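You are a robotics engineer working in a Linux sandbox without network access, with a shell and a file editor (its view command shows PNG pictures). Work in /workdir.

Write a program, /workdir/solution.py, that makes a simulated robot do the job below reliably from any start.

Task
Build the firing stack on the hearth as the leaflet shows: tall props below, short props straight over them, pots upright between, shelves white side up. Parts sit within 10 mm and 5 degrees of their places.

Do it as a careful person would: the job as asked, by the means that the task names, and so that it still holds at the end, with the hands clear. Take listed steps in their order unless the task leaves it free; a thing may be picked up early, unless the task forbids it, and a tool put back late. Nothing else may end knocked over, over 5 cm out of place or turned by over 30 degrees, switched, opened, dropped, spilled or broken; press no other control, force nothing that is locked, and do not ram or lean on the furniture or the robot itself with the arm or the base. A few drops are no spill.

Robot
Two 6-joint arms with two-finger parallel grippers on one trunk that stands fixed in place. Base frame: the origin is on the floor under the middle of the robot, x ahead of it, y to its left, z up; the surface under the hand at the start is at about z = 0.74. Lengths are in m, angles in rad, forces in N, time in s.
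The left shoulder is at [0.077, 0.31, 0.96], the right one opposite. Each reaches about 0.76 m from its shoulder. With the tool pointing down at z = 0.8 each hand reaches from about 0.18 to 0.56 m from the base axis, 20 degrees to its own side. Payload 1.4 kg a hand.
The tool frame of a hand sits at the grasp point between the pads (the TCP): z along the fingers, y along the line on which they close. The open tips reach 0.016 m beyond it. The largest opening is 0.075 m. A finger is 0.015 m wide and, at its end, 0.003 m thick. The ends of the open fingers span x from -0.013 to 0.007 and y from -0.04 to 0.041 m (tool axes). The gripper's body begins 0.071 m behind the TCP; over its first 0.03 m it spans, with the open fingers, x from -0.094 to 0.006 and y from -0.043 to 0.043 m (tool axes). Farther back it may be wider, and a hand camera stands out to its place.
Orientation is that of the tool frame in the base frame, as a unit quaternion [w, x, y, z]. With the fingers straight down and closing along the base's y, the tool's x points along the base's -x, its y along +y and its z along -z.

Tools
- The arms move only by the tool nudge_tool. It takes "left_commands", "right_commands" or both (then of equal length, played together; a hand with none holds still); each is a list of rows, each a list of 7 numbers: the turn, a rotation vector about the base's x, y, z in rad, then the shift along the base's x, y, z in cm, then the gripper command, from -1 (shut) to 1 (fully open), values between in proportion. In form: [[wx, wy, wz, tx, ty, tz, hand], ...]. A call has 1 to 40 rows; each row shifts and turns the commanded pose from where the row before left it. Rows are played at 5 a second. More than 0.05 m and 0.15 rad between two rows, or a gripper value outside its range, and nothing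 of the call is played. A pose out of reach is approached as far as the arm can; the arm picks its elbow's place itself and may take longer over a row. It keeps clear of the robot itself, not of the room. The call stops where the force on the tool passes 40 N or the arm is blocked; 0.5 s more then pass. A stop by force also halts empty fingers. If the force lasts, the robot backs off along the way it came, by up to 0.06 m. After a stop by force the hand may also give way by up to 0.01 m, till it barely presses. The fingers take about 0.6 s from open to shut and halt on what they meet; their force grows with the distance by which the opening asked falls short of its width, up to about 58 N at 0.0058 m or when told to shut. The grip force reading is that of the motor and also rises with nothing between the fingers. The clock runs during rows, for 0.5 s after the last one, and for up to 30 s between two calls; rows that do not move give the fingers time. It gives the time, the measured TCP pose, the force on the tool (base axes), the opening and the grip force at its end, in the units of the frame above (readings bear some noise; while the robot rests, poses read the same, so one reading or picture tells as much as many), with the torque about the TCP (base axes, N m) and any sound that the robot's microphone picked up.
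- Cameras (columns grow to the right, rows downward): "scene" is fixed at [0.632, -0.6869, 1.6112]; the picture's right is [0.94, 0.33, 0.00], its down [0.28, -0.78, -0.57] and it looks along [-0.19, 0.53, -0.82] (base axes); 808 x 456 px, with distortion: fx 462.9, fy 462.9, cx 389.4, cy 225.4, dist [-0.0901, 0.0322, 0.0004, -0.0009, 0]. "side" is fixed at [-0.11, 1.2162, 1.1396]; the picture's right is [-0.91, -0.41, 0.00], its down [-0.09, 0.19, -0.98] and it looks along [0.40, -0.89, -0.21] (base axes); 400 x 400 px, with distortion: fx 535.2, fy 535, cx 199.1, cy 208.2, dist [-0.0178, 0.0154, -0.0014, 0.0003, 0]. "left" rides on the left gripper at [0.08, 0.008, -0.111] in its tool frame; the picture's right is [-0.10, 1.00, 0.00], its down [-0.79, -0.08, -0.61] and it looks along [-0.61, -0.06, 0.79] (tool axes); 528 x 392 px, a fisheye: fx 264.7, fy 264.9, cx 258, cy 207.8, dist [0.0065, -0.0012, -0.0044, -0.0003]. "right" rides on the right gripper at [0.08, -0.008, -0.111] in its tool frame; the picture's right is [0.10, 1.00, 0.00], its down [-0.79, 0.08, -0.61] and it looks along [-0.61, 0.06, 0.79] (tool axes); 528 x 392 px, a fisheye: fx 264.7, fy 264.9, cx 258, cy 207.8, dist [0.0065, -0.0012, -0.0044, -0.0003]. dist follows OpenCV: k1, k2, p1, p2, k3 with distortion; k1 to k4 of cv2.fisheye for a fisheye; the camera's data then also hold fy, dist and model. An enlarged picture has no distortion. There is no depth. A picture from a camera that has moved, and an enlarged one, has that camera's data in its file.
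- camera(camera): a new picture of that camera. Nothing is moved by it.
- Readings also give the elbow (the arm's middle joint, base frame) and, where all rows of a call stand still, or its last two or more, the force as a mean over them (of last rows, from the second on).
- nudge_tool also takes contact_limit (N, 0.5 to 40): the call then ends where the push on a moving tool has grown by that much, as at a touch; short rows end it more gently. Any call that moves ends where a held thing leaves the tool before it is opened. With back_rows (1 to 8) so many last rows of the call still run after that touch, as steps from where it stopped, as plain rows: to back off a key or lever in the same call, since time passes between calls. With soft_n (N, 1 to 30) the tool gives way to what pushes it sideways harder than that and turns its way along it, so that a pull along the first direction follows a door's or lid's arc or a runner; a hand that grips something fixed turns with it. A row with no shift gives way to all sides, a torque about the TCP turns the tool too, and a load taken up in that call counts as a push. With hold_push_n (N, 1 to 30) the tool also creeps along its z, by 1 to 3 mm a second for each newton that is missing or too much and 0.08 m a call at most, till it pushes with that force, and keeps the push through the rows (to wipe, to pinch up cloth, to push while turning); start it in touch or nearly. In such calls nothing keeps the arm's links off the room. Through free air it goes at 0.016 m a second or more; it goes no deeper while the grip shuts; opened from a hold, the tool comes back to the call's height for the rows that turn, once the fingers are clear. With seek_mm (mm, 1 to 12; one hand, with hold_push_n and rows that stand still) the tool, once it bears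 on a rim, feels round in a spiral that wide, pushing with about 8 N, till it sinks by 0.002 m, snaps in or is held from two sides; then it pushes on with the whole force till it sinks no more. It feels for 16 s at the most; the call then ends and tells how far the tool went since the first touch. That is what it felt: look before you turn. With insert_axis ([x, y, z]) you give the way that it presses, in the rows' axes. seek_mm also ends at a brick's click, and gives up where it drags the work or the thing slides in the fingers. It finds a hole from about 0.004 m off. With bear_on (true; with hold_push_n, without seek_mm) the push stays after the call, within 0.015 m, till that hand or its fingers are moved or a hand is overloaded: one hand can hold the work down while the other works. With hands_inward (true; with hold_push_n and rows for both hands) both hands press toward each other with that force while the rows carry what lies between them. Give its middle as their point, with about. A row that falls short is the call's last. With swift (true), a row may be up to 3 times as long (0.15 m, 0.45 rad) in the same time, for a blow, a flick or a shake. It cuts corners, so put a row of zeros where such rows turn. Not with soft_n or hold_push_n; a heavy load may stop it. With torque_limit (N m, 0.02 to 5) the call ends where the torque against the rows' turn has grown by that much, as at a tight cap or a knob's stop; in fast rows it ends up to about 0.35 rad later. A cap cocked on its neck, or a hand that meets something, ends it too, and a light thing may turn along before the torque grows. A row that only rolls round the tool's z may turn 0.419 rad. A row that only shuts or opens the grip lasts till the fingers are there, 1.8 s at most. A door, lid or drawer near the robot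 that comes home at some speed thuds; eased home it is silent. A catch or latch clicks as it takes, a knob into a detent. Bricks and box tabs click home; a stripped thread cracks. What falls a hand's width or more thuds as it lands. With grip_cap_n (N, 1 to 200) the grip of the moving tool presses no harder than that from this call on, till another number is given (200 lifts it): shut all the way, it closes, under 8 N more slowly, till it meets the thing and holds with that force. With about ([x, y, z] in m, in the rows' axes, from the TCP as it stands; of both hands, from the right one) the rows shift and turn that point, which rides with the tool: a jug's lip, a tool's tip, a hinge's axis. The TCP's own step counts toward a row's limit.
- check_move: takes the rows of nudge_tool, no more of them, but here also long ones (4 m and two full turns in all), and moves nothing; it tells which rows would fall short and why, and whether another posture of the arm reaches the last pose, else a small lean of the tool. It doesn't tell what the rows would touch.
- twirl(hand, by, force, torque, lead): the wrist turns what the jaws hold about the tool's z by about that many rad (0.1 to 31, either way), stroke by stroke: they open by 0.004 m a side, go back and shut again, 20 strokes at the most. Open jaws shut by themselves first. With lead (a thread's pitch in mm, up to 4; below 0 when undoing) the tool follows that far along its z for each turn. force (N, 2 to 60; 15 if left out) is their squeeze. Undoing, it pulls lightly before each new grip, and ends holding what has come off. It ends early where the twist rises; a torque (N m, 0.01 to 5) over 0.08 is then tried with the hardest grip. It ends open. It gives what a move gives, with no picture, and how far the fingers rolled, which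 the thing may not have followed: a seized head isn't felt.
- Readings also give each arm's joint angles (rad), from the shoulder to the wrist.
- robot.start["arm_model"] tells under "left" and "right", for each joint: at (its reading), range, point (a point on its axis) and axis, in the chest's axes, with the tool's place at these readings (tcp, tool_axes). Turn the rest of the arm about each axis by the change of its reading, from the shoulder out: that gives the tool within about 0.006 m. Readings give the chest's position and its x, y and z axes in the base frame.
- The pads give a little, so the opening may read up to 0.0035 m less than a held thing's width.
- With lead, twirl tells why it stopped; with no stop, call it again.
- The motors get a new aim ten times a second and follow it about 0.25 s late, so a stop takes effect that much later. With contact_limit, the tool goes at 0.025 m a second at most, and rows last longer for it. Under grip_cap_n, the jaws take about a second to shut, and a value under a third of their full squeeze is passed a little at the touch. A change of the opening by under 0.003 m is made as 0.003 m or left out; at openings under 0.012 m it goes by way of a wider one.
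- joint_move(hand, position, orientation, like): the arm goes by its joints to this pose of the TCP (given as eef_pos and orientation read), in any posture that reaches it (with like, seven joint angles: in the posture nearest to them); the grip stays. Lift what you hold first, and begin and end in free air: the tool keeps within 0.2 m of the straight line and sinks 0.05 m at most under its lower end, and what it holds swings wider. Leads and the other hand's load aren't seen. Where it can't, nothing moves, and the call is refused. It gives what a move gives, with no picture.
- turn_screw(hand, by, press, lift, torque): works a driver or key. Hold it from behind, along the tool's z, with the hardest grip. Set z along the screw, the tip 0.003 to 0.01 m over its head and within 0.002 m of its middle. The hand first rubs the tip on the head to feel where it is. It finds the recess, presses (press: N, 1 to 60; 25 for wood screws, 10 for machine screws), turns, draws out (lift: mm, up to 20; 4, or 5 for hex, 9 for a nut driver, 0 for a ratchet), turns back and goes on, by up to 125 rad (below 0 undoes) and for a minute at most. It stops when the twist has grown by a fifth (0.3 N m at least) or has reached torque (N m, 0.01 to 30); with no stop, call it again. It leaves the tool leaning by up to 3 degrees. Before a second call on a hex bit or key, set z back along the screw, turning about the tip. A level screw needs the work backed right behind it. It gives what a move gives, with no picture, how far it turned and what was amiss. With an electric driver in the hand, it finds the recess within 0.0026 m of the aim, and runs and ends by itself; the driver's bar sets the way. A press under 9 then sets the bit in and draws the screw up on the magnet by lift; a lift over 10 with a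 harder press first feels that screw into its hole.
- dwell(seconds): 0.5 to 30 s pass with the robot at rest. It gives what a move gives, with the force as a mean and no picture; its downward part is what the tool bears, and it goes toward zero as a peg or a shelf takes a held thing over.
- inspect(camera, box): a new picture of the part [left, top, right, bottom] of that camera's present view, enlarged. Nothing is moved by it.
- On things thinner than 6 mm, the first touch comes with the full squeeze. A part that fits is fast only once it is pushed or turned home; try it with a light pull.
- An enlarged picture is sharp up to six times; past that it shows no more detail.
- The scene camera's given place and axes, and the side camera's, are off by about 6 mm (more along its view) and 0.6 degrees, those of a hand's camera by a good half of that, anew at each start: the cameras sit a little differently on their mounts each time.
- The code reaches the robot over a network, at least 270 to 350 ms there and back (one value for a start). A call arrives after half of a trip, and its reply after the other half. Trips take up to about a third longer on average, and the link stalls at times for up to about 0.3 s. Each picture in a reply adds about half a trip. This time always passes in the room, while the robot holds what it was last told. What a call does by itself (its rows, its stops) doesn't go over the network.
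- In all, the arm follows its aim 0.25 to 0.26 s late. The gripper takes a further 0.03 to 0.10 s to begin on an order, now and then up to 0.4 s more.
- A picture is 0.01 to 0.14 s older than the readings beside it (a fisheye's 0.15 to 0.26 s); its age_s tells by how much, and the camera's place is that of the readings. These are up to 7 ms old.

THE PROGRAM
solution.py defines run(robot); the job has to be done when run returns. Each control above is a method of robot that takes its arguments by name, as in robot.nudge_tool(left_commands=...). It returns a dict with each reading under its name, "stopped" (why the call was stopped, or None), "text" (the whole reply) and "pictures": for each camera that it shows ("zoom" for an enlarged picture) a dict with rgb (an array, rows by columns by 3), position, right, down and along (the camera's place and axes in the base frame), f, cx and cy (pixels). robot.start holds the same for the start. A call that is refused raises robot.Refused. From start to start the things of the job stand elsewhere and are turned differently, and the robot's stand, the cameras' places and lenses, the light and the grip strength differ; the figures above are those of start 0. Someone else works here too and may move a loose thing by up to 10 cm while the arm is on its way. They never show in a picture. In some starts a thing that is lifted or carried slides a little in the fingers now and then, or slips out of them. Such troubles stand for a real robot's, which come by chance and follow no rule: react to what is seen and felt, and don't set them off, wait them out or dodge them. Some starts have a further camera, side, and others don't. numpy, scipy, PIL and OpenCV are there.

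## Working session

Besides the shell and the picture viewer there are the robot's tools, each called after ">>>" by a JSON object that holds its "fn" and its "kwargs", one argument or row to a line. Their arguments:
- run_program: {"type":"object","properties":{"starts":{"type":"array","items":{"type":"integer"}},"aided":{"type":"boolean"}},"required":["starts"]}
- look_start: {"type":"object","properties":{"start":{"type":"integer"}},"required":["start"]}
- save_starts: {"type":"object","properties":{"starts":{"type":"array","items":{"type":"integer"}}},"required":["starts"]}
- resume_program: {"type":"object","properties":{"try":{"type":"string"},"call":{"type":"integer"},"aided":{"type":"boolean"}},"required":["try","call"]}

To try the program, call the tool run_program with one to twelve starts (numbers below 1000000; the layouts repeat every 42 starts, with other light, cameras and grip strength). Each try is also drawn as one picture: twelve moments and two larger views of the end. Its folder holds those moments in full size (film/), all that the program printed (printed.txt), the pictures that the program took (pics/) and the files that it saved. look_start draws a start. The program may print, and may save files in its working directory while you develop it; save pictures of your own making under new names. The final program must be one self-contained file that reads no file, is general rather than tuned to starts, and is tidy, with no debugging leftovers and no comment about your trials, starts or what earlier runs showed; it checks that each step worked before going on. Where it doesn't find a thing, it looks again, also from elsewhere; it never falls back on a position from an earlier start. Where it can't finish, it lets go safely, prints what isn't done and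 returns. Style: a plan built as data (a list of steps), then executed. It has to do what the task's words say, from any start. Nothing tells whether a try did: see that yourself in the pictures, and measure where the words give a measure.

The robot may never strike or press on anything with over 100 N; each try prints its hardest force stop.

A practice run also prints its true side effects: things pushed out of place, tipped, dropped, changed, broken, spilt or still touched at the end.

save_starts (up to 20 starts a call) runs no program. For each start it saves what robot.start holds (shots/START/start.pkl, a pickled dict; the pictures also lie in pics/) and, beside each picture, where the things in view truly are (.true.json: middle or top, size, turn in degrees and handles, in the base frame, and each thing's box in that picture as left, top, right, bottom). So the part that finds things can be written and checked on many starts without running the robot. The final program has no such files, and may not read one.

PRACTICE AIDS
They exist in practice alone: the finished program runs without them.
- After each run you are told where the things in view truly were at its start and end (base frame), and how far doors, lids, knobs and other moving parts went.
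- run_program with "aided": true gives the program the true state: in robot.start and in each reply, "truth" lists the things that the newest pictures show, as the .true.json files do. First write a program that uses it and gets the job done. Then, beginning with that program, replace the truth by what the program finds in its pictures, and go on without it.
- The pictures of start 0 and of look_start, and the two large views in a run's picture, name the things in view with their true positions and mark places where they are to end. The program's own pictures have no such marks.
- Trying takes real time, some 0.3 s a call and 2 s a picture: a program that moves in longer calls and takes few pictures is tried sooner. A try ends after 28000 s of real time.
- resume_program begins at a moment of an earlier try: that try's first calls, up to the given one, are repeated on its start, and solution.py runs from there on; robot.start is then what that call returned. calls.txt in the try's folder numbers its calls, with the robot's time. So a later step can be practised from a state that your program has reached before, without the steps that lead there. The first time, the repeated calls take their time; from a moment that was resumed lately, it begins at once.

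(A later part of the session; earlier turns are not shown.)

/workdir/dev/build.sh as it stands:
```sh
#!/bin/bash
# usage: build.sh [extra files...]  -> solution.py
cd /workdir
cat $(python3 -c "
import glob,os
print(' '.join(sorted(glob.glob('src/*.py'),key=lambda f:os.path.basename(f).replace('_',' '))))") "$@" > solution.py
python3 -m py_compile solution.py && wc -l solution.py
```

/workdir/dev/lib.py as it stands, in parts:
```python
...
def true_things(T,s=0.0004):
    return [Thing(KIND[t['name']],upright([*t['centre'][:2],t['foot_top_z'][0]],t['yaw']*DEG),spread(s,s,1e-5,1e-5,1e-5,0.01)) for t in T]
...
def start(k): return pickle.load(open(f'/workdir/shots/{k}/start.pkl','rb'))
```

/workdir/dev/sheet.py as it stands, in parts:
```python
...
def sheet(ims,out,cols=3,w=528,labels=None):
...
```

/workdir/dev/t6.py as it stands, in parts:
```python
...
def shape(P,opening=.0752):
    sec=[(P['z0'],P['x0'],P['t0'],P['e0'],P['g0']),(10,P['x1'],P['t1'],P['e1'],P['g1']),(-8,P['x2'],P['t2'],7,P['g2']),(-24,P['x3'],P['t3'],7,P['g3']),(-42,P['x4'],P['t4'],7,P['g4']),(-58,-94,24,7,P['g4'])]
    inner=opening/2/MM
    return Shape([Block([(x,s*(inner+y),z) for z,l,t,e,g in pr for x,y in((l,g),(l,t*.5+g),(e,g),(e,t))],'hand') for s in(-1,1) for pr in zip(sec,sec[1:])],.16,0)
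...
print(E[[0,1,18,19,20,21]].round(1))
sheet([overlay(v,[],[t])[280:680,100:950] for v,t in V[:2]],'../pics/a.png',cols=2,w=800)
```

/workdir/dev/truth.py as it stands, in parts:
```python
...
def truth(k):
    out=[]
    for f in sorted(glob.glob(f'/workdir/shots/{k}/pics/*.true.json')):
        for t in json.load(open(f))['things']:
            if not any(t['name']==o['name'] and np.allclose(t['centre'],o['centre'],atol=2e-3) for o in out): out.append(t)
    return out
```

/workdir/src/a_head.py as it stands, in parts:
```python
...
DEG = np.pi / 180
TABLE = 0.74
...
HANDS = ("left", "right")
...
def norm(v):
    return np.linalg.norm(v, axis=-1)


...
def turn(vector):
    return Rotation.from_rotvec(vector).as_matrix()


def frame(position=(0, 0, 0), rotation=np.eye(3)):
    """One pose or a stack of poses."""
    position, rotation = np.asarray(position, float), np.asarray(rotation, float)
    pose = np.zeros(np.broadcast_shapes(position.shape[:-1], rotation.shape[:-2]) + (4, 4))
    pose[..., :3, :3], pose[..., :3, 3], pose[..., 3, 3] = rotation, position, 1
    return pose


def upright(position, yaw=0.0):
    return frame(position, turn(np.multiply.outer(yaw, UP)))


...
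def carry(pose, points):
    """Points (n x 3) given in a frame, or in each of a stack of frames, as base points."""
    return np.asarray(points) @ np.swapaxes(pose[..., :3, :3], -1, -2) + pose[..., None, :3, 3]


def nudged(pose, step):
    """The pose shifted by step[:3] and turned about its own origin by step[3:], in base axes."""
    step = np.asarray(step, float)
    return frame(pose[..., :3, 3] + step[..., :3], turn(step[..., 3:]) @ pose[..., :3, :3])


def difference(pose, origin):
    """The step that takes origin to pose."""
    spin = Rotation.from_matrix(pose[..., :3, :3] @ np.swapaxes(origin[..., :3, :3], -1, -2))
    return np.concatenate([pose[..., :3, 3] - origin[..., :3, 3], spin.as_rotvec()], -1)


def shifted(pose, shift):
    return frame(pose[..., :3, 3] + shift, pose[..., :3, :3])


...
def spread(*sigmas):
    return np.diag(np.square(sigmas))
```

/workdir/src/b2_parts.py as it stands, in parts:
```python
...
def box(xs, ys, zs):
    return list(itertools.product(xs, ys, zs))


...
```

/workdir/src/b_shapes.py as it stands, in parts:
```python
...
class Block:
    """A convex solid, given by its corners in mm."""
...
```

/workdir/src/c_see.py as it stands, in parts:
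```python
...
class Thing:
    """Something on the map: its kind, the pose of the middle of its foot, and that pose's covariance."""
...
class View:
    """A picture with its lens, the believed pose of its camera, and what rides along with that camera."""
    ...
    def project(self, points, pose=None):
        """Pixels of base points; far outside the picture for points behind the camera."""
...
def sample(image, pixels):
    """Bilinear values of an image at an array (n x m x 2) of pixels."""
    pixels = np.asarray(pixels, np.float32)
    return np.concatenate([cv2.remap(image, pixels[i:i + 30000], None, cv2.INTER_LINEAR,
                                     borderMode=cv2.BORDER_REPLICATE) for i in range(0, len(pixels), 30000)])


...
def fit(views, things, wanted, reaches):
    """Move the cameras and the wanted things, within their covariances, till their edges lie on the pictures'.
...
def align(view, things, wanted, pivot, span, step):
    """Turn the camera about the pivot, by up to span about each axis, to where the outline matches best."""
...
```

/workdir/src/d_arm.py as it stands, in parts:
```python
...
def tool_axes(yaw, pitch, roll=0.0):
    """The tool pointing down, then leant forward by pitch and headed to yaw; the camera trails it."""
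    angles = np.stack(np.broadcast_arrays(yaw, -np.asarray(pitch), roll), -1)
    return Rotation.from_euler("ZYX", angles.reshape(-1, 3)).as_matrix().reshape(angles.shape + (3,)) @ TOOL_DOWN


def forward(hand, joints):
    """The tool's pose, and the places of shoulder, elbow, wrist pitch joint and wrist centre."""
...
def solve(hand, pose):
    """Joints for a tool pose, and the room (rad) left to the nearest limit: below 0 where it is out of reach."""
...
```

View /workdir/start0/pics/000_scene.png

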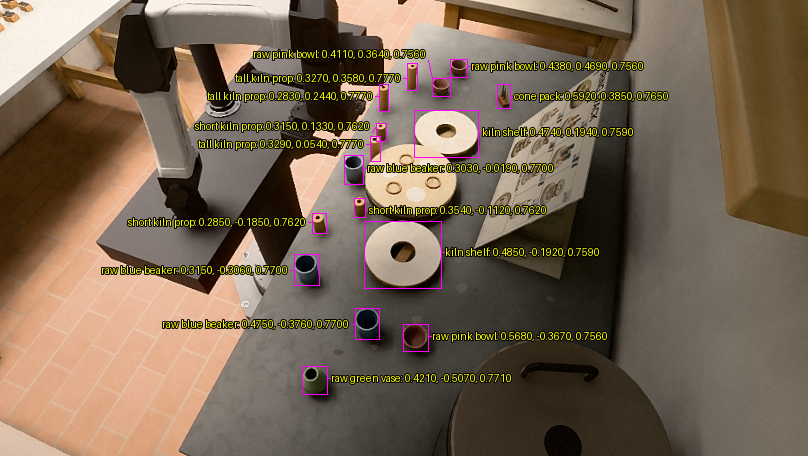

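```bash
cd /workdir && cat dev/truth.py dev/sheet.py; ls shots/0 shots/0/pics; python3 -c "
import sys;sys.path.insert(0,'dev')
from lib import *
s=start(0);print(s.keys());print({k:v for k,v in s['pictures']['left'].items() if k!='rgb'})
T=truth(0)
for t in T: print(t)
print(np.load('dev/hearths.npy'))
"
```

```text
import json,glob,numpy as np
def truth(k):
    out=[]
    for f in sorted(glob.glob(f'/workdir/shots/{k}/pics/*.true.json')):
        for t in json.load(open(f))['things']:
            if not any(t['name']==o['name'] and np.allclose(t['centre'],o['centre'],atol=2e-3) for o in out): out.append(t)
    return out
import sys,pickle,numpy as np,cv2
def sheet(ims,out,cols=3,w=528,labels=None):
    cells=[]
    for i,im in enumerate(ims):
        s=w/max(im.shape[1],1); im=cv2.resize(im,(w,int(im.shape[0]*s)),interpolation=cv2.INTER_AREA if s<1 else cv2.INTER_CUBIC).copy()
        cv2.putText(im,str(labels[i] if labels else i),(5,18),0,.55,(255,0,0),2); cells.append(im)
    rows=[]
    for j in range(0,len(cells),cols):
        cs=cells[j:j+cols];h=max(c.shape[0] for c in cs)
        R=np.zeros((h,w*cols,3),np.uint8)
        for i,c in enumerate(cs):R[:c.shape[0],i*w:(i+1)*w]=c
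        rows.append(R)
    cv2.imwrite(out,np.vstack(rows)[:,:,::-1])
shots/0:
pics
start.pkl

shots/0/pics:
000_left.json
000_left.png
000_left.true.json
000_right.json
000_right.png
000_right.true.json
000_scene.json
000_scene.png
000_scene.true.json
000_side.json
000_side.png
000_side.true.json
dict_keys(['stopped', 'text', 'time', 'left_eef_pos', 'left_orientation', 'left_contact_force', 'left_wrist_torque', 'left_width', 'left_finger_force', 'left_joint angles', 'left_elbow', 'right_eef_pos', 'right_orientation', 'right_contact_force', 'right_wrist_torque', 'right_width', 'right_finger_force', 'right_joint angles', 'right_elbow', 'chest position', 'chest axes', 'pictures', 'arm_model'])
{'position': array([0.1887, 0.457 , 1.0819]), 'right': array([0.0948, 0.9954, 0.014 ]), 'down': array([ 0.7853, -0.0834,  0.6135]), 'along': array([ 0.6118, -0.0472, -0.7896]), 'f': 264.7, 'cx': 258.0, 'cy': 207.8, 'fy': 264.9, 'dist': array([ 0.0065, -0.0012, -0.0044, -0.0003]), 'model': 'fisheye', 'age_s': 0.168}
{'name': 'tall kiln prop', 'centre': [0.329, 0.054, 0.777], 'size': [0.025, 0.025, 0.075], 'yaw': -98.0, 'tilt': 0, 'foot_top_z': [0.74, 0.815], 'box': [10, 157, 43, 194]}
{'name': 'raw blue beaker', 'centre': [0.303, -0.019, 0.77], 'size': [0.045, 0.043, 0.06], 'yaw': 114.0, 'tilt': 0, 'foot_top_z': [0.74, 0.8], 'box': [-16, 149, 18, 189]}
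{'name': 'tall kiln prop', 'centre': [0.283, 0.244, 0.777], 'size': [0.025, 0.025, 0.075], 'yaw': -96.0, 'tilt': 0, 'foot_top_z': [0.74, 0.815], 'box': [75, 110, 117, 152]}
{'name': 'raw blue beaker', 'centre': [0.315, -0.306, 0.77], 'size': [0.045, 0.043, 0.06], 'yaw': -15.0, 'tilt': 0, 'foot_top_z': [0.74, 0.8], 'box': [-41, 177, -35, 196]}
{'name': 'tall kiln prop', 'centre': [0.327, 0.358, 0.777], 'size': [0.025, 0.025, 0.075], 'yaw': -52.0, 'tilt': 0, 'foot_top_z': [0.74, 0.815], 'box': [164, 126, 196, 169]}
{'name': 'raw blue beaker', 'centre': [0.475, -0.376, 0.77], 'size': [0.045, 0.043, 0.06], 'yaw': 133.0, 'tilt': 0, 'foot_top_z': [0.74, 0.8], 'box': [-35, 223, -15, 251]}
{'name': 'kiln shelf', 'centre': [0.474, 0.194, 0.759], 'size': [0.164, 0.164, 0.01], 'yaw': -120.0, 'tilt': 0, 'foot_top_z': [0.754, 0.764], 'box': [81, 187, 157, 256]}
{'name': 'short kiln prop', 'centre': [0.315, 0.133, 0.762], 'size': [0.025, 0.025, 0.045], 'yaw': -112.0, 'tilt': 0, 'foot_top_z': [0.74, 0.785], 'box': [42, 143, 69, 172]}
{'name': 'raw pink bowl', 'centre': [0.411, 0.364, 0.756], 'size': [0.048, 0.046, 0.032], 'yaw': 73.0, 'tilt': 0, 'foot_top_z': [0.74, 0.772], 'box': [192, 174, 216, 207]}
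{'name': 'short kiln prop', 'centre': [0.354, -0.112, 0.762], 'size': [0.025, 0.025, 0.045], 'yaw': -90.0, 'tilt': 0, 'foot_top_z': [0.74, 0.785], 'box': [-15, 184, 3, 203]}
{'name': 'raw pink bowl', 'centre': [0.438, 0.469, 0.756], 'size': [0.048, 0.046, 0.032], 'yaw': -86.0, 'tilt': 0, 'foot_top_z': [0.74, 0.772], 'box': [254, 183, 287, 214]}
{'name': 'short kiln prop', 'centre': [0.285, -0.185, 0.762], 'size': [0.025, 0.025, 0.045], 'yaw': 16.0, 'tilt': 0, 'foot_top_z': [0.74, 0.785], 'box': [-40, 160, -23, 182]}
{'name': 'raw pink bowl', 'centre': [0.568, -0.367, 0.756], 'size': [0.048, 0.046, 0.032], 'yaw': 18.0, 'tilt': 0, 'foot_top_z': [0.74, 0.772], 'box': [-13, 246, 2, 265]}
{'name': 'kiln shelf', 'centre': [0.485, -0.192, 0.759], 'size': [0.164, 0.164, 0.01], 'yaw': -103.0, 'tilt': 0, 'foot_top_z': [0.754, 0.764], 'box': [-15, 209, 32, 259]}
{'name': 'raw green vase', 'centre': [0.421, -0.507, 0.771], 'size': [0.046, 0.044, 0.062], 'yaw': -38.0, 'tilt': 0, 'foot_top_z': [0.74, 0.802]}
{'name': 'cone pack', 'centre': [0.592, 0.385, 0.765], 'size': [0.044, 0.02, 0.05], 'yaw': 125.0, 'tilt': 0, 'foot_top_z': [0.74, 0.79], 'box': [220, 249, 241, 278]}
[[ 0.      0.44    0.      0.0401]
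 [ 1.      0.54   -0.0004  0.0511]
 [ 2.      0.4398  0.0498 -0.0328]
 [ 3.      0.4398 -0.0503  0.0572]
 [ 4.      0.4899 -0.0003 -0.0142]
 [ 5.      0.4899  0.0496  0.1208]
 [ 6.      0.5398  0.1002  0.2932]
 [ 7.      0.5398 -0.0999  0.3297]
 [ 8.      0.3901 -0.0503 -0.0221]
 [ 9.      0.5397 -0.1    -0.1387]
 [10.      0.5898  0.0499  0.1237]
 [11.      0.49    0.0499 -0.0326]
 [12.      0.5397  0.0999  0.0922]
 [13.      0.44    0.0498 -0.0307]
 [14.      0.54   -0.0004 -0.0349]
 [15.      0.3898  0.0502  0.0139]
 [16.      0.54   -0.0503  0.0748]
 [17.      0.49   -0.0499  0.0154]
 [18.      0.4398  0.0497 -0.0958]
 [19.      0.4902  0.0496  0.0397]
 [20.      0.4898  0.0499 -0.2111]
 [21.      0.4901  0.0497 -0.0809]
 [22.      0.4898  0.0497 -0.0213]
 [23.      0.39   -0.0504  0.0086]
 [24.      0.4397  0.0497 -0.1031]
 [25.      0.4899  0.0998  0.0188]
 [26.      0.44   -0.1     0.0965]
 [27.      0.44   -0.05   -0.0102]
 [28.      0.39    0.0497 -0.1609]
 [29.      0.4901 -0.05   -0.1101]
 [30.      0.3899 -0.0501 -0.0781]
 [31.      0.49    0.0999  0.0587]
 [32.      0.4897  0.0499  0.0667]
 [33.      0.44    0.0497 -0.0908]
 [34.      0.4399 -0.0503  0.0406]
 [35.      0.4899  0.0499 -0.0946]
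 [36.      0.5899  0.0501 -0.1649]
 [37.      0.49    0.0498  0.0389]
 [38.      0.5399 -0.0002 -0.0384]
 [39.      0.3898 -0.0004  0.0678]]
```

```bash
cd /workdir/dev && cat > t7.py <<'E'
from lib import *
H=np.load('hearths.npy')
ims=[];cams={}
for k in range(40):
    s=start(k);T=true_things(truth(k));h=Thing('hearth',upright([H[k,1],H[k,2],TABLE]),spread(*[1e-4]*6))
    v=View(s['pictures']['scene']);v.cov=spread(*[.008]*3,*[.012]*3)
    align(v,T+[h],T+[h],v.pose[:3,3],2*DEG,.3*DEG);fit([v],T+[h],T+[h],[3,2,2]);cams[k]=v.pose
    xs=np.arange(.5,-.4,-.002);ys=np.arange(.8,-.8,-.002)
    P=np.stack(np.broadcast_arrays(xs[:,None]+H[k,1],ys[None]+H[k,2],TABLE),-1)
    im=sample(v.image,v.project(P.reshape(-1,3)).reshape(P.shape[:2]+(2,))).astype(np.uint8)
    ims.append(im)
pickle.dump(cams,open('scenecams.pkl','wb'))
A=np.median(np.array(ims),0).astype(np.uint8)
def grid(A):
    A=A.copy()
    for i in range(0,450,50):cv2.line(A,(0,i),(800,i),(0,255,255),1);cv2.putText(A,'%.1f'%(.5-i*.002),(0,i+12),0,.4,(255,0,0))
    for j in range(0,800,50):cv2.line(A,(j,0),(j,450),(0,255,255),1);cv2.putText(A,'%.1f'%(.8-j*.002),(j,445),0,.4,(255,0,0))
    return A
sheet([grid(A)]+[grid(ims[k]) for k in (6,10,23)],'../pics/a.png',cols=2,w=800)
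E
python3 t7.py
```

```text
(no output)
```

View /workdir/pics/a.png

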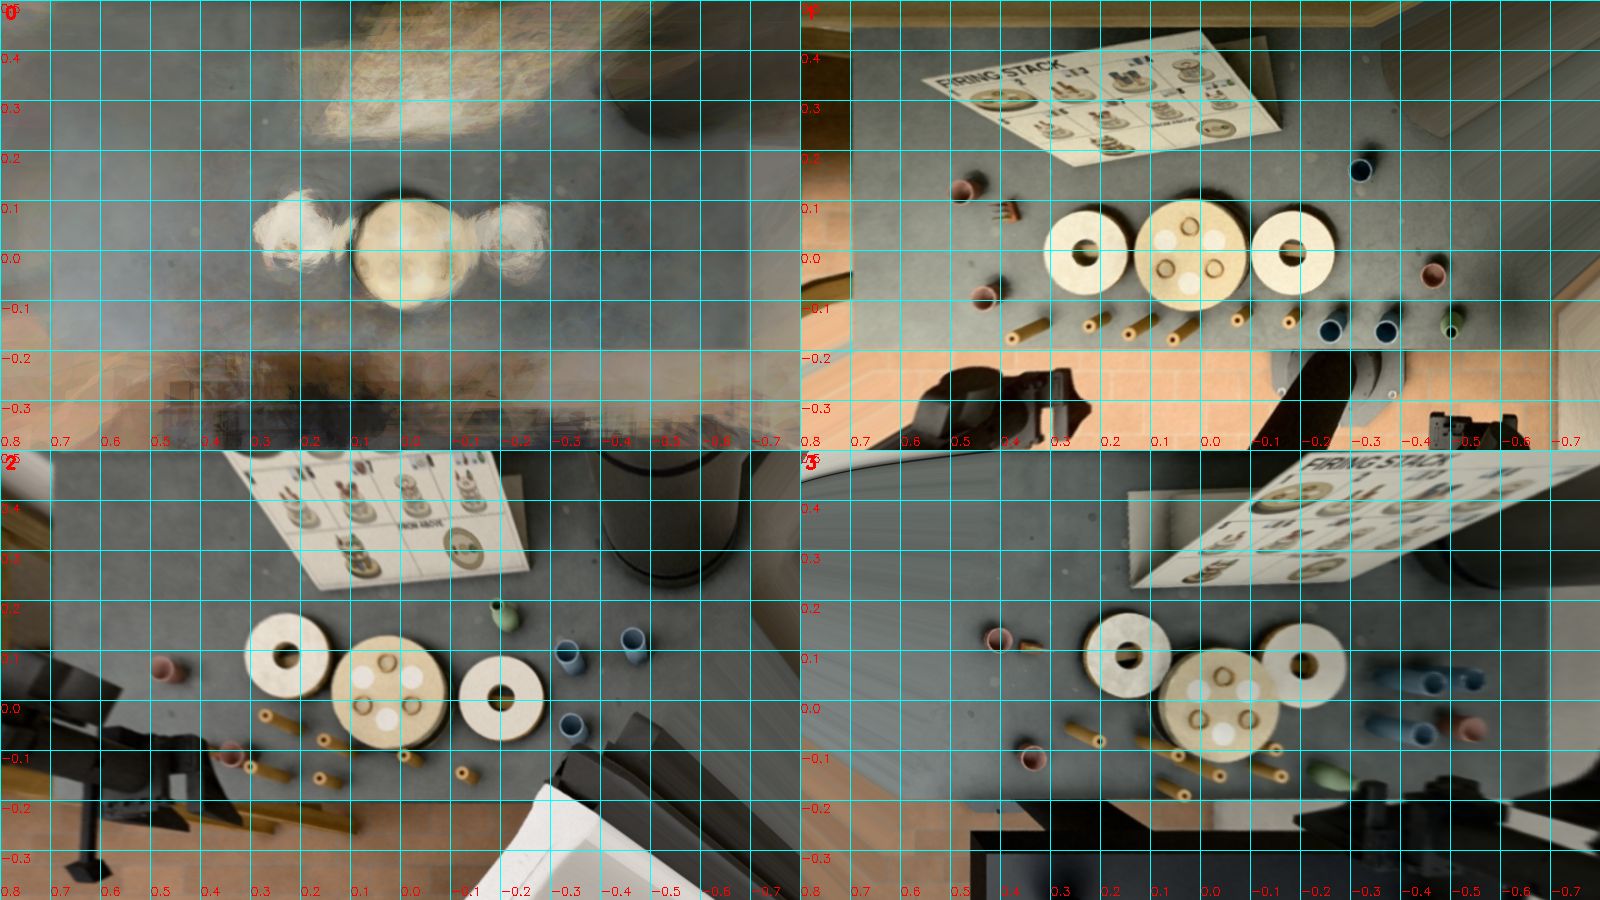

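```bash
cd /workdir/dev && cat > t8.py <<'E'
from lib import *
H=np.load('hearths.npy');cams=pickle.load(open('scenecams.pkl','rb'))
def wire(im,v,C,col):
    b=Block(C,'hand')
    for a,c in b.lines:
        p=v.project(a+np.linspace(0,1,20)[:,None]*(c-a));p=p[p[:,0]>-900]
        cv2.polylines(im,[np.round(p).astype(np.int32)],False,col,1,cv2.LINE_AA)
ims=[]
for k in (0,23,8,39):
    s=start(k);v=View(s['pictures']['scene']);v.pose=cams[k];im=(255*(v.image/255)**.7).astype(np.uint8)
    wire(im,v,box((-100,130),(-380,380),(830,890)),(0,255,0))
    for z in(.74,1.0):
        a=np.linspace(0,6.283,40);p=v.project(np.c_[H[k,1]+.36+.135*np.cos(a),H[k,2]-.53+.135*np.sin(a),0*a+z]);cv2.polylines(im,[np.round(p).astype(np.int32)],False,(255,0,0),1)
    ims.append(im);print(k,v.pose[:3,3])
sheet(ims,'../pics/a.png',cols=2,w=808)
E
python3 t8.py
```

```text
0 [ 0.6289 -0.6882  1.6111]
23 [0.5634 0.7142 1.4531]
8 [0.665  0.5167 1.5897]
39 [0.2002 1.0391 1.6722]
```

View /workdir/pics/a.png

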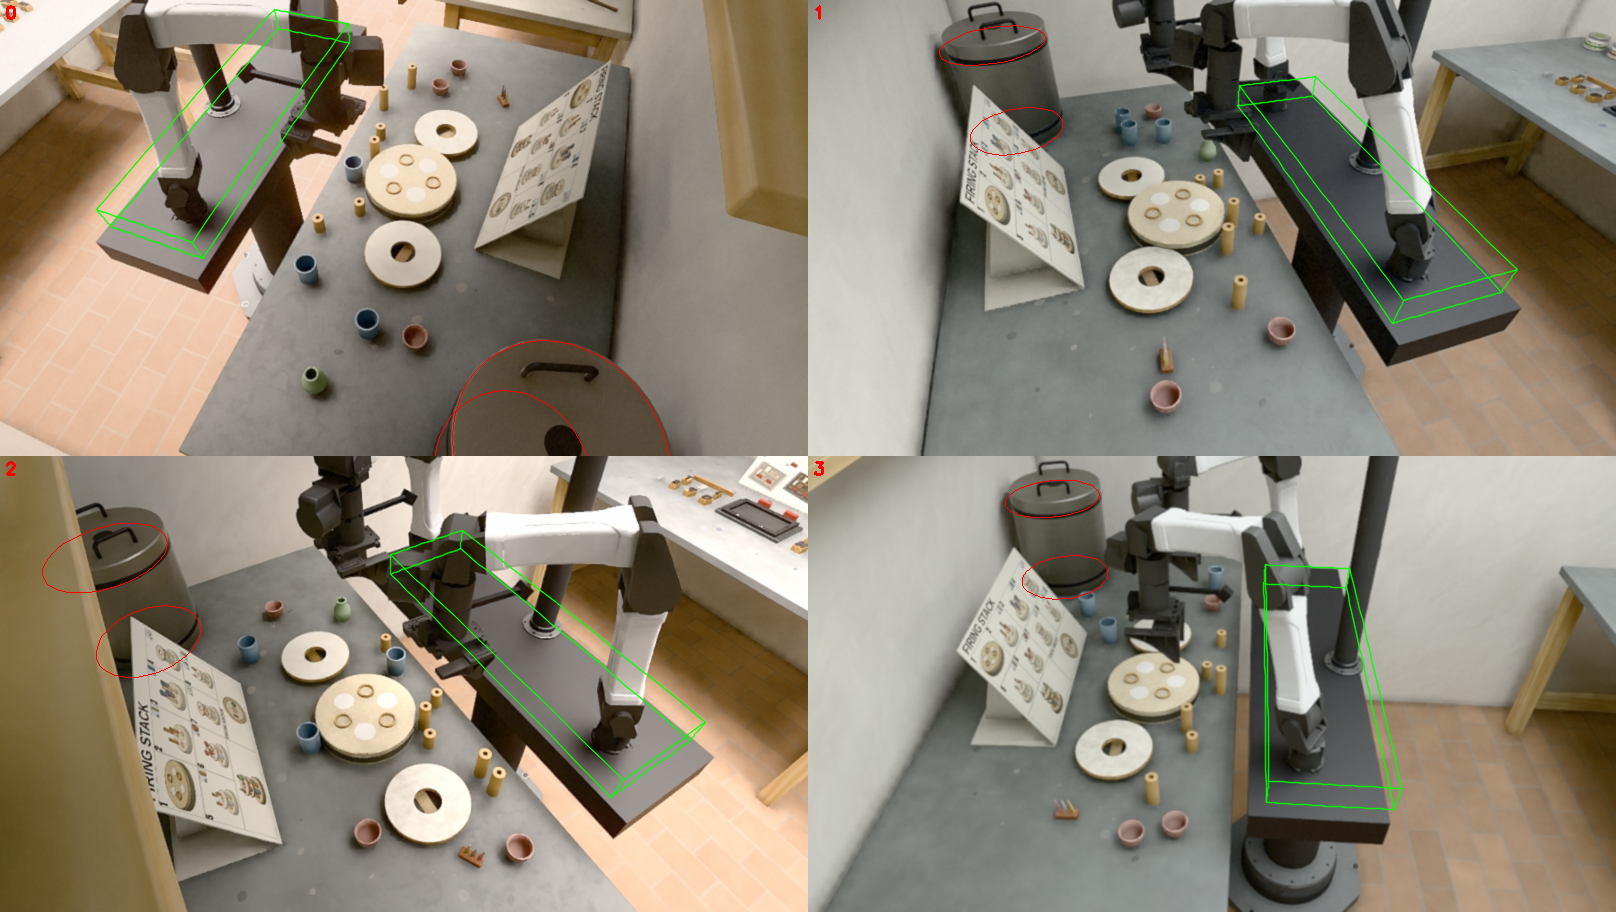

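```bash
cd /workdir/dev && cat > t9.py <<'E'
from lib import *
from scipy.optimize import least_squares
H=np.load('hearths.npy');cams=pickle.load(open('scenecams.pkl','rb'))
V={}
for k in (0,23,8,39): V[k]=View(start(k)['pictures']['scene']);V[k].pose=cams[k]
for name,obs in dict(ft={23:(580,347),8:(618,368),39:(440,363)},bt={23:(713,309),8:(713,301),39:(581,369)},fb={23:(584,365),8:(614,381),39:(440,383)}).items():
    r=least_squares(lambda p:np.concatenate([V[k].project(p[None])[0]-o for k,o in obs.items()]),[.1,.4,.85]);print(name,r.x,r.fun.round(1))
L={0:[(521,120),(475,247),(581,202),(611,63)],23:[(276,288),(None),(166,85),(151,204)],39:[(248,290),(279,172),(208,92),(149,200)],8:[(282,387),(243,231),(130,161),None]}
def corners(p):
    x,y,yaw,w,h,lean=p;T=upright([x,y,TABLE],yaw);return carry(T,[[0,w/2,0],[0,-w/2,0],[h*np.sin(lean),-w/2,h*np.cos(lean)],[h*np.sin(lean),w/2,h*np.cos(lean)]])
for k,obs in L.items():
    r=least_squares(lambda p:np.concatenate([a-o for a,o in zip(V[k].project(corners(p)),obs) if o]),[H[k,1]+.22,H[k,2],0,.42,.3,.3]);print(k,r.x-[H[k,1],H[k,2],0,0,0,0],r.fun.round(1))
# friction
def qpose(r,h):
    q=r[h+'_orientation'];return frame(r[h+'_eef_pos'],Rotation.from_quat([*q[1:],q[0]]).as_matrix())
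def torques(h,J):
    def U(J):
        p,pl=forward(h,J);return 0.6*pl[:,1,2]+0.9*pl[:,2,2]+0.4*pl[:,3,2]+0.7*carry(p,[[-.044,0,-.09]])[:,0,2]
    return np.stack([-(U(J+1e-5*e)-U(J))/1e-5*9.81 for e in np.eye(6)],1)
for k in (0,9,10):
    log=pickle.load(open(f'../runs/008_start{k}/log.pkl','rb'))
    for h in HANDS:
        D=[e for e in log if e[0]==h];C=np.array([solve(h,e[1])[0] for e in D]);J=np.array([solve(h,qpose(e[2],h))[0] for e in D]);tau=torques(h,J)
        lag=(C-J)[1:];dj=np.diff(C,axis=0);o=[]
        for j in range(6):
            ok=abs(dj[:,j])>.04;A=np.c_[np.ones(ok.sum()),np.sign(dj[ok,j]),tau[1:][ok,j]];x=np.linalg.lstsq(A,lag[ok,j],rcond=1e-3)[0];o.append([*x,np.std(lag[ok,j]-A@x)])
        print(k,h,'mrad: const,fric,grav,res');print((np.array(o).T*1e3).round(1))
    if k==0:
        for a,b in zip(dj[:14],lag[:14]): print((a*1e3).round(0),(b*1e3).round(1))
print(log[3][2]['text'])
E
python3 t9.py
```

```text
ft [0.1628 0.4224 0.8341] [ 1.8  0.4 -1.5 -0.3 -0.7 -0.2]
bt [-0.0781  0.434   0.8563] [-0.5 -0.1  0.4  0.6  0.4 -0.3]
fb [0.1566 0.4341 0.7942] [-2.3  1.1  1.8  0.   1.3 -1.1]
0 [ 0.2024  0.1079 -0.0594  0.4395  0.2856  0.5757] [ 0.1  0.8  0.  -0.9  0.   0.8 -0.2 -0.8]
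23 [ 0.23   -0.0778  0.0232  0.4339  0.2997  0.5423] [-0.  0. -0. -0. -0. -0.]
39 [ 0.2069 -0.0287  0.0672  0.4458  0.2922  0.5537] [-0.4 -0.2  0.5  0.2 -0.4 -0.4  0.3  0.3]
8 [ 0.234  -0.0367 -0.1694  0.4065  0.31    0.5191] [0. 0. 0. 0. 0. 0.]
0 left mrad: const,fric,grav,res
[[  3.5   4.3 -15.    1.8  -3.1  -6.3]
 [  2.    4.5   3.8   2.9   4.1   5. ]
 [  0.   -0.7   4.2 -11.7 -15.2  -0. ]
 [  4.7   7.   12.4   7.2   3.8   5.2]]
0 right mrad: const,fric,grav,res
[[ -1.9   7.5  59.6  -9.1   0.1   3. ]
 [  3.2   6.1   5.9   5.1   3.5   4.1]
 [  0.   -0.7 -10.8  12.5  -8.7  -0. ]
 [  3.7   7.6   9.7   6.6   3.7   5. ]]
[ 411.  515. -288.  282.  -87.  599.] [ 2.3  3.3 -3.4  6.6 -6.6  2.7]
[ -883.  -352.   522.  -141.    67. -1602.] [-4.3 -1.   3.8 -6.2 -1.4 -6.1]
[  4.  13.  20. -34.  12.   7.] [-4.2 11.2  0.7 -3.9  5.5  5.8]
[  3. -32.  20.  -4.   1. -14.] [-3.9 -5.3  4.4 -2.6  1.7  0.6]
[ 390.   -7. -261. -276. -225.  501.] [-5.5  0.8 -5.8 -1.6 -0.9 16.3]
[   4. -231.  439. -315. -350. -464.] [  2.5  -6.7  10.9  -9.  -12.8  -7.4]
[-177.  473. -782.  173. 1026. 1251.] [-3.7  8.4 -5.1  4.9  2.   4.1]
[ -5. -16.   5.  -2.  18.  10.] [-3.8 -6.3  5.8 -4.4  4.3  8.5]
[ -1.  -4. -18.  25. -27.  15.] [ -4.  -10.5  10.2  -4.   -1.1   6.8]
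[ 186.  -67.   80.  409. -648. -950.] [-6.7  1.3  7.3 -6.5 -1.4  6.2]
[-181.  -38.  304. -207.   87.  -31.] [-10.2  -7.5  10.3 -10.8   7.2   2.5]
[ -127.   562. -1067.   629.    99.  1107.] [ -3.8  -8.    5.6 -11.4   2.4   6.7]
[-14. -20.  49.  -6.  29.  27.] [ -2.9 -18.3  32.3 -21.2   2.7   4.4]
[  7. -19.  47. -29. -16.  -1.] [ -1.3 -10.6  18.3 -13.3  -1.5   6.2]
9 left mrad: const,fric,grav,res
[[  2.7   5.7 -27.6   2.4  -1.8  -5.9]
 [  2.5   2.5  -0.6   0.6   4.9   4.8]
 [  0.   -0.9   7.2 -16.5  -8.8   0. ]
 [  4.3   6.2  10.4  10.4   3.4   5. ]]
9 right mrad: const,fric,grav,res
[[-1.4 -5.  24.6 -7.8  3.5  2. ]
 [ 2.   2.4  2.1  2.7  2.5  5.8]
 [ 0.   0.7 -3.5  1.7 -8.9 -0. ]
 [ 2.4  5.1  5.6  4.9  3.3  3. ]]
10 left mrad: const,fric,grav,res
[[  3.6  11.2 -28.1  -2.3  -4.8  -6.2]
 [  2.8   3.5  -0.4   3.5   5.1   4.9]
 [ -0.   -1.8   7.1  -3.6 -12.5  -0. ]
 [  5.1   4.1  10.4   8.9   2.3   6.6]]
10 right mrad: const,fric,grav,res
[[ -1.1  -6.4 -26.5  -5.1   3.5   1.1]
 [  2.6   3.4   4.8   5.4   3.9   4.8]
 [  0.    0.9   5.8  -0.4  -7.3  -0. ]
 [  2.8   5.5   7.8   4.7   1.7   2.6]]
time: 19.7
left_eef_pos: [0.3587, 0.0692, 0.9633]
left_orientation: [0.179, 0.5, 0.846, -0.045]
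left_contact_force: [1.0, -0.1, 0.4]
left_mean force: [1.1, -1.1, 0.82]
left_wrist_torque: [0.0, 0.0, 0.05]
left_width: 0.0749
left_finger_force: 0.0
left_joint angles: [0.686, 0.218, 0.0, 1.653, 0.902, 1.538, -0.377]
left_elbow: [0.12, 0.251, 1.218]
right_eef_pos: [0.2491, -0.4789, 0.9994]
right_orientation: [0.095, 0.145, 0.985, -0.016]
right_contact_force: [0.6, 0.4, 0.2]
right_mean force: [0.35, -0.19, 0.02]
right_wrist_torque: [-0.03, -0.02, 0.01]
right_width: 0.0749
right_finger_force: 0.1
right_joint angles: [-0.737, -0.052, 0.0, 1.784, 1.236, 1.492, -0.435]
right_elbow: [0.0639, -0.3041, 1.2241]
left joints allow a turn about the tool's z of: [1.745, -2.443]
chest position: [0.0002, -0.0002, 0.9599]
chest axes: [[1.0, 0.0, 0.0], [0.0, 1.0, 0.0], [0.0, 0.0, 1.0]]
```

```bash
cd /workdir/dev && cat > t10.py <<'E'
from lib import *
from scipy.optimize import least_squares
def qpose(r,h):
    q=r[h+'_orientation'];return frame(r[h+'_eef_pos'],Rotation.from_quat([*q[1:],q[0]]).as_matrix())
def torques(h,J):
    def U(J):
        p,pl=forward(h,J);return 0.6*pl[:,1,2]+0.9*pl[:,2,2]+0.4*pl[:,3,2]+0.7*carry(p,[[-.044,0,-.09]])[:,0,2]
    return np.stack([-(U(J+1e-5*e)-U(J))/1e-5*9.81 for e in np.eye(6)],1)
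for k in (0,9,10):
    log=pickle.load(open(f'../runs/008_start{k}/log.pkl','rb'))
    for h in HANDS:
        D=[e for e in log if e[0]==h];CT=np.array([e[1] for e in D]);J=np.array([solve(h,qpose(e[2],h))[0] for e in D]);tau=torques(h,J)
        def res(x,full=False):
            C=solve(h,frame(CT[:,:3,3]+x[:3],CT[:,:3,:3]@turn(x[3:6])))[0]
            s=np.zeros(6);S=[]
            for i in range(1,len(C)):
                path=solve(h,nudged(CT[i-1],np.linspace(0,1,20)[:,None]*difference(CT[i],CT[i-1])))[0]
                for d in np.diff(path,axis=0): s=np.clip(s+d,-abs(x[6:12]),abs(x[6:12]))
                S.append(s)
            e=(C-J)[1:]-np.array(S)-x[12:18]*tau[1:]
            return e if full else np.r_[e.ravel()/.002,x[12:]/.02]
        r=least_squares(res,np.r_[[0]*6,[.004]*6,[0]*6],loss='soft_l1',diff_step=None,x_scale=.01,max_nfev=15)
        e=res(r.x,True);print(k,h,'off',(r.x[:6]*1e3).round(1),'fric',(r.x[6:12]*1e3).round(1),'grav',(r.x[12:]*1e3).round(1),'res',(e.std(0)*1e3).round(1))
        if k==0: print((np.c_[e,np.diff(J,axis=0)]*1e3).round(0)[:16])
E
python3 t10.py
```

```text
0 left off [ 0.1 -1.1 -0.3 -0.9  0.1 -2.2] fric [2.6 6.1 6.  2.4 4.2 4.9] grav [ -0.   -0.3   1.4 -10.1 -11.    0. ] res [ 3.3  5.2 10.   6.9  2.9  4.4]
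[[   -2.     5.   -13.     4.    -1.     0.   340.  -271.   502.    97.   478.   848.]
 [    3.    -2.    -4.     7.    -1.    -2.  -837.  -188.    45.  -216.    29.  -264.]
 [    0.    -4.    -6.     2.    -2.    -0.    38.     1.    19.     5.   -31.   -16.]
 [    2.    -0.    -5.     2.    -2.    -2.    -4.    -8.    34.   -19.     0.     2.]
 [    1.     6.   -15.     5.    -6.    -1.   887.   -44.    24.   352.   158.   941.]
 [   -1.     8.   -17.     5.    -4.    -0. -1179.   133.  -145.  -496.   397.   145.]
 [   -2.     5.    -9.     7.     0.     5.    59.   110.   -45.  -189.  -271.  -326.]
 [    1.     1.    -0.     1.     0.     4.    -3.    24.   -65.    53.   -10.     1.]
 [   -2.     2.    -6.     1.     1.     0.    -2.   -31.    41.    -7.    -0.    16.]
 [   -6.    16.   -29.    16.     5.     7.   885.   290.  -590.   574.  -467.  -741.]
 [    2.   -10.     7.    -2.     2.    -4.  -560.    71.   129.  -347.   122.   189.]
 [   -4.    -6.     3.    -2.     0.     3.   784.  -351.   334.   229.   -20.  -123.]
 [   -2.    -6.     4.     6.     1.     5.    -2.    -0.    -0.   -17.    -6.    -2.]
 [   -3.    -1.    -1.     4.     4.     5.     6.     0.     2.     2.    -7.    -1.]
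 [   -8.     1.     5.    -6.     5.     8.  -764.  -107.   363.   -52.   416.  1010.]
 [    3.     7.    -9.     3.     1.    -4.   492.   117.  -284.   -30.  -236. -1040.]]
0 right off [ 0.9  0.7  1.8  0.8 -1.9  1.2] fric [2.5 6.5 6.  3.6 3.2 4.5] grav [ 0.   0.1 -1.2  3.4 -7.6 -0. ] res [3.  5.4 8.1 6.2 3.3 3.9]
[[   -1.    -3.    -1.    10.    -2.    -2.   412.   513.  -289.   272.   -83.   603.]
 [    1.     5.    -5.     5.    -6.    -6.  -876.  -347.   515.  -128.    61. -1593.]
 [   -2.     4.    -8.     7.     1.    -1.     4.     1.    23.   -37.     5.    -5.]
 [   -3.     1.    -4.     8.    -3.     1.     3.   -15.    16.    -5.     5.    -9.]
 [   -7.    -4.    -2.     5.     1.    10.   391.   -13.  -251.  -277.  -222.   485.]
 [    2.     1.     3.    -1.   -11.    -5.    -4.  -223.   423.  -307.  -338.  -440.]
 [   -0.     4.    -2.     3.    -3.    -3.  -171.   458.  -766.   159.  1011.  1239.]
 [   -0.     2.     4.    -4.    -0.     1.    -5.    -1.    -6.     7.    16.     6.]
 [   -1.    -2.    13.    -6.     1.    -0.    -1.     0.   -23.    25.   -22.    17.]
 [   -8.    -3.     9.    -5.     1.     9.   188.   -78.    83.   411.  -648.  -949.]
 [   -6.    -2.     2.    -2.     3.     4.  -177.   -30.   301.  -202.    78.   -28.]
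 [   -0.    -7.    -4.    -4.    -0.     0.  -133.   562. -1062.   630.   104.  1103.]
 [    1.    -6.    13.    -8.     0.    -2.   -14.   -10.    23.     4.    29.    30.]
 [   -3.     1.     0.    -0.     2.     1.     5.   -26.    61.   -37.   -12.    -3.]
 [   -0.    -3.     8.    -7.     0.     2.  -344.  -487.   972.  -964.   340.  -401.]
 [    5.     1.     7.    -3.    -6.    -1.   900.    37.    45.     7.  -752.  -759.]]
9 left off [ 1.7 -1.6  1.8  0.9 -0.5 -2.8] fric [1.9 6.6 5.7 6.5 5.1 3.9] grav [ 0.   0.4 -1.4  6.7 -0.3  0. ] res [2.3 4.2 7.5 6.6 2.8 3.4]
9 right off [0.2 0.3 1.2 2.4 2.1 0.4] fric [1.2 6.5 3.8 2.4 3.4 5.2] grav [-0.  -0.  -0.2  0.3  8.6  0. ] res [2.4 3.3 5.2 5.1 2.7 2.7]
10 left off [ 1.5 -1.6  1.7 -3.2  0.2 -0.9] fric [1.6 4.9 3.3 5.  4.2 3.6] grav [ 0.   0.4 -1.3  9.4 -0.5 -0. ] res [3.7 4.2 8.9 6.7 2.8 5.3]
10 right off [-0.6 -0.1  0.5  2.7  1.5 -0.8] fric [2.7 6.8 4.7 4.6 3.6 4. ] grav [ 0.  -0.5  0.8 -3.1 -3.   0. ] res [3.2 3.9 6.4 4.4 1.9 2.6]
```

```bash
cd /workdir && cat > dev/e4.py <<'E'

import pickle
def qpose(r,h):
    q=r[h+'_orientation'];return frame(r[h+'_eef_pos'],Rotation.from_quat([*q[1:],q[0]]).as_matrix())
def run(robot):
    np.set_printoptions(precision=1,suppress=True,linewidth=170)
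    h='left';log=[];cur=[qpose(robot.start,h)];tot=[cur[0]]
    def rel(d,n=None,rest=1,g=1.):
        n=n or int(max(1,np.ceil(norm(d[:3])/.03),np.ceil(norm(d[3:])/.12)))
        r=robot.nudge_tool(**{h+'_commands':[[*map(float,d[3:]/n),*map(float,d[:3]/n*100),g]]*n+[[0,0,0,0,0,0,g]]*rest});cur[0]=qpose(r,h);tot[0]=nudged(tot[0],d);log.append((tot[0],r));return r
    U=np.r_[[1e3]*3,[1e3]*3]
    def show(tag,T,r): print(tag,'err',difference(cur[0],T)*U,'lag',difference(tot[0],cur[0])*U,'jl',(solve(h,tot[0])[0]-solve(h,cur[0])[0])*1e3,r['left_contact_force'],r['time'])
    for p,yaw,pitch in(([.4,.25,.92],0,.3),([.55,.1,.9],-.2,.6),([.33,.3,.9],.6,.1)):
        T=frame(p,tool_axes(yaw,pitch));r=rel(difference(T,cur[0]));show('go ',T,r)
        r=robot.dwell(seconds=2);cur[0]=qpose(r,h);show('dw ',T,r)
        for i in range(4):
            r=rel(difference(T,cur[0]));show('fix',T,r)
        for i in range(5):
            T=shifted(T,[0,0,-.003]);r=rel(np.r_[0,0,-.003,0,0,0]);show('dn ',T,r)
        for i in range(3):
            T=shifted(T,[0,0,.005]);r=rel(np.r_[0,0,.005,0,0,0]);show('up ',T,r)
        for i in range(4):
            T=shifted(T,[0,.001,0]);r=rel(np.r_[0,.001,0,0,0,0]);show('y+ ',T,r)
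        for i in range(5):
            T=shifted(T,[0,-.001,0]);r=rel(np.r_[0,-.001,0,0,0,0]);show('y- ',T,r)
    pickle.dump(log,open('log.pkl','wb'))
E
dev/build.sh dev/e4.py
```

```text
562 solution.py
```

>>> {"fn": "run_program", "kwargs": {
  "starts": [0],
  "aided": true
}}

```text
start 0: the program ran to its end; ended at 96 s after 69 calls; force stops 0; side effects: none; picture: runs/009_start0/film.png
truly, at the start (base frame, m): tall kiln prop middle [0.329, 0.054, 0.777], turned -98.0 degrees; raw blue beaker middle [0.303, -0.019, 0.77], turned 114.0 degrees; tall kiln prop middle [0.283, 0.244, 0.777], turned -96.0 degrees; raw blue beaker middle [0.315, -0.306, 0.77], turned -15.0 degrees; tall kiln prop middle [0.327, 0.358, 0.777], turned -52.0 degrees; raw blue beaker middle [0.475, -0.376, 0.77], turned 133.0 degrees; kiln shelf middle [0.474, 0.194, 0.759], turned -120.0 degrees; short kiln prop middle [0.315, 0.133, 0.762], turned -112.0 degrees; raw pink bowl middle [0.411, 0.364, 0.756], turned 73.0 degrees; short kiln prop middle [0.354, -0.112, 0.762], turned -90.0 degrees; raw pink bowl middle [0.438, 0.469, 0.756], turned -86.0 degrees; short kiln prop middle [0.285, -0.185, 0.762], turned 16.0 degrees; raw pink bowl middle [0.568, -0.367, 0.756], turned 18.0 degrees; kiln shelf middle [0.485, -0.192, 0.759], turned -103.0 degrees; raw green vase middle [0.421, -0.507, 0.771], turned -38.0 degrees; cone pack middle [0.592, 0.385, 0.765], turned 125.0 degrees
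truly, at the end (base frame, m): tall kiln prop middle [0.329, 0.054, 0.777], turned -98.0 degrees; raw blue beaker middle [0.303, -0.019, 0.77], turned 114.0 degrees; tall kiln prop middle [0.283, 0.244, 0.777], turned -96.0 degrees; raw blue beaker middle [0.315, -0.306, 0.77], turned -15.0 degrees; tall kiln prop middle [0.327, 0.358, 0.777], turned -52.0 degrees; raw blue beaker middle [0.475, -0.376, 0.77], turned 133.0 degrees; kiln shelf middle [0.474, 0.194, 0.759], turned -120.0 degrees; short kiln prop middle [0.315, 0.133, 0.762], turned -112.0 degrees; raw pink bowl middle [0.411, 0.364, 0.756], turned 73.0 degrees; short kiln prop middle [0.354, -0.112, 0.762], turned -90.0 degrees; raw pink bowl middle [0.438, 0.469, 0.756], turned -86.0 degrees; short kiln prop middle [0.285, -0.185, 0.762], turned 16.0 degrees; raw pink bowl middle [0.568, -0.367, 0.756], turned 18.0 degrees; kiln shelf middle [0.485, -0.192, 0.759], turned -103.0 degrees; raw green vase middle [0.421, -0.507, 0.771], turned -38.0 degrees; cone pack middle [0.592, 0.385, 0.765], turned 125.0 degrees
.3] lag [ 0.9  1.1 -0.4 -4.9 -3.9 -2.2] jl [ 6.4  0.8  0.8 -5.7 -5.9 -8.1] [-0.1, -0.3, 0.2] 73.3
fix err [ 2.   0.5  1.  -0.8 -9.2 -0.5] lag [-1.1  0.6 -1.4 -4.1  5.3 -1.7] jl [ 4.3  2.9  3.2 -0.9 -4.3 -5.6] [0.5, -0.8, 0.0] 74.6
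dn  err [ 1.7  0.7 -0.4 -0.1 -4.8 -0.3] lag [-0.8  0.4  0.  -4.8  0.9 -1.8] jl [ 4.1 -1.7  2.3  0.3 -5.3 -5.5] [-0.6, 0.1, 0.1] 75.8
dn  err [ 2.9  0.7  0.8 -0.1 -4.8 -0.3] lag [-2.   0.4 -1.2 -4.8  0.9 -1.8] jl [ 4.4 -4.5 10.5 -5.1 -5.3 -5.7] [-1.2, 0.1, 0.0] 77.0
dn  err [ 2.6  0.5  1.2  0.5 -6.7 -0.4] lag [-1.7  0.6 -1.6 -5.4  2.8 -1.8] jl [ 5.3 -1.   8.4 -4.7 -5.9 -6.6] [0.0, -0.5, 0.5] 78.3
dn  err [ 2.7  0.8  1.2  0.5 -6.7 -0.4] lag [-1.8  0.3 -1.6 -5.4  2.8 -1.8] jl [ 4.3 -1.3  8.8 -4.7 -5.8 -5.6] [-0.8, -0.6, 1.0] 79.6
dn  err [ 2.3  0.7  2.2  0.6 -6.6 -2.3] lag [-1.4  0.4 -2.6 -5.5  2.8  0.1] jl [ 4.7  1.6  9.8 -8.5 -5.7 -4.1] [1.4, 0.1, 0.7] 80.8
up  err [-0.3  0.2 -2.1 -1.1  5.5 -2.6] lag [ 1.2  0.9  1.7 -3.9 -9.4  0.4] jl [ 5.4 -6.2 -0.6 -2.6 -4.8 -4.6] [-0.4, -0.5, 0.0] 82.1
up  err [ 0.   0.  -1.7 -0.5  3.5 -2. ] lag [ 0.9  1.1  1.3 -4.5 -7.4 -0.1] jl [ 6.4 -4.7 -0.4 -2.3 -5.4 -6.1] [-0.9, 0.2, -1.6] 83.3
up  err [-0.2  0.3 -1.  -0.5  3.5 -2. ] lag [ 1.1  0.8  0.6 -4.5 -7.4 -0.1] jl [ 5.3 -3.   0.7 -5.  -5.3 -5. ] [0.3, 0.2, -0.4] 84.6
y+  err [ 0.2 -0.2 -0.8  0.   1.6 -0.2] lag [ 0.7  1.3  0.4 -5.  -5.4 -2. ] jl [ 7.2 -2.3  0.8 -4.1 -6.  -8.7] [-0.5, -0.5, 0.2] 85.8
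y+  err [ 0.6  0.  -0.4  0.   1.6 -0.2] lag [ 0.3  1.1  0.  -5.  -5.4 -2. ] jl [ 6.6 -3.3  3.6 -5.9 -6.  -8.1] [0.6, 0.7, -0.9] 87.0
y+  err [ 0.6  0.5 -0.5 -0.1  1.5  1.7] lag [ 0.3  0.6  0.1 -4.9 -5.4 -3.9] jl [ 4.7 -3.3  3.3 -5.4 -5.9 -8.1] [-0.4, -0.2, -0.5] 88.3
y+  err [ 2.1  0.4  0.4 -0.7 -2.9 -0.3] lag [-1.2  0.7 -0.8 -4.2 -1.  -1.9] jl [ 5.  -3.8  7.8 -5.  -4.9 -6.4] [-0.4, -0.6, 0.0] 89.6
y-  err [ 2.6  0.9  0.3 -0.7 -2.9 -0.3] lag [-1.7  0.2 -0.7 -4.2 -1.  -1.9] jl [ 3.4 -5.9  9.7 -4.8 -4.7 -4.9] [0.1, -0.2, -0.6] 90.8
y-  err [ 2.6  1.2  0.4 -0.6 -2.8 -2.2] lag [-1.7 -0.1 -0.8 -4.3 -1.1  0.1] jl [ 2.6 -6.  10.2 -5.1 -4.6 -2.1] [-0.6, 0.2, 0.3] 92.1
y-  err [ 2.6  2.   0.3 -0.6 -2.8 -2.2] lag [-1.7 -0.9 -0.7 -4.3 -1.1  0.1] jl [-0.2 -6.2 10.1 -4.6 -4.3  0.6] [0.9, 0.7, 0.1] 93.3
y-  err [ 2.7  2.5  0.4 -0.6 -2.8 -2.2] lag [-1.8 -1.4 -0.8 -4.3 -1.1  0.1] jl [-1.9 -6.6 10.9 -5.  -4.2  2.3] [-0.3, 0.0, -0.3] 94.5
y-  err [ 2.7  3.5  0.4 -0.6 -2.8 -2.2] lag [-1.8 -2.4 -0.8 -4.3 -1.1  0.1] jl [-5.3 -6.8 11.1 -4.9 -3.9  5.7] [-0.2, 1.3, -0.3] 95.8
```

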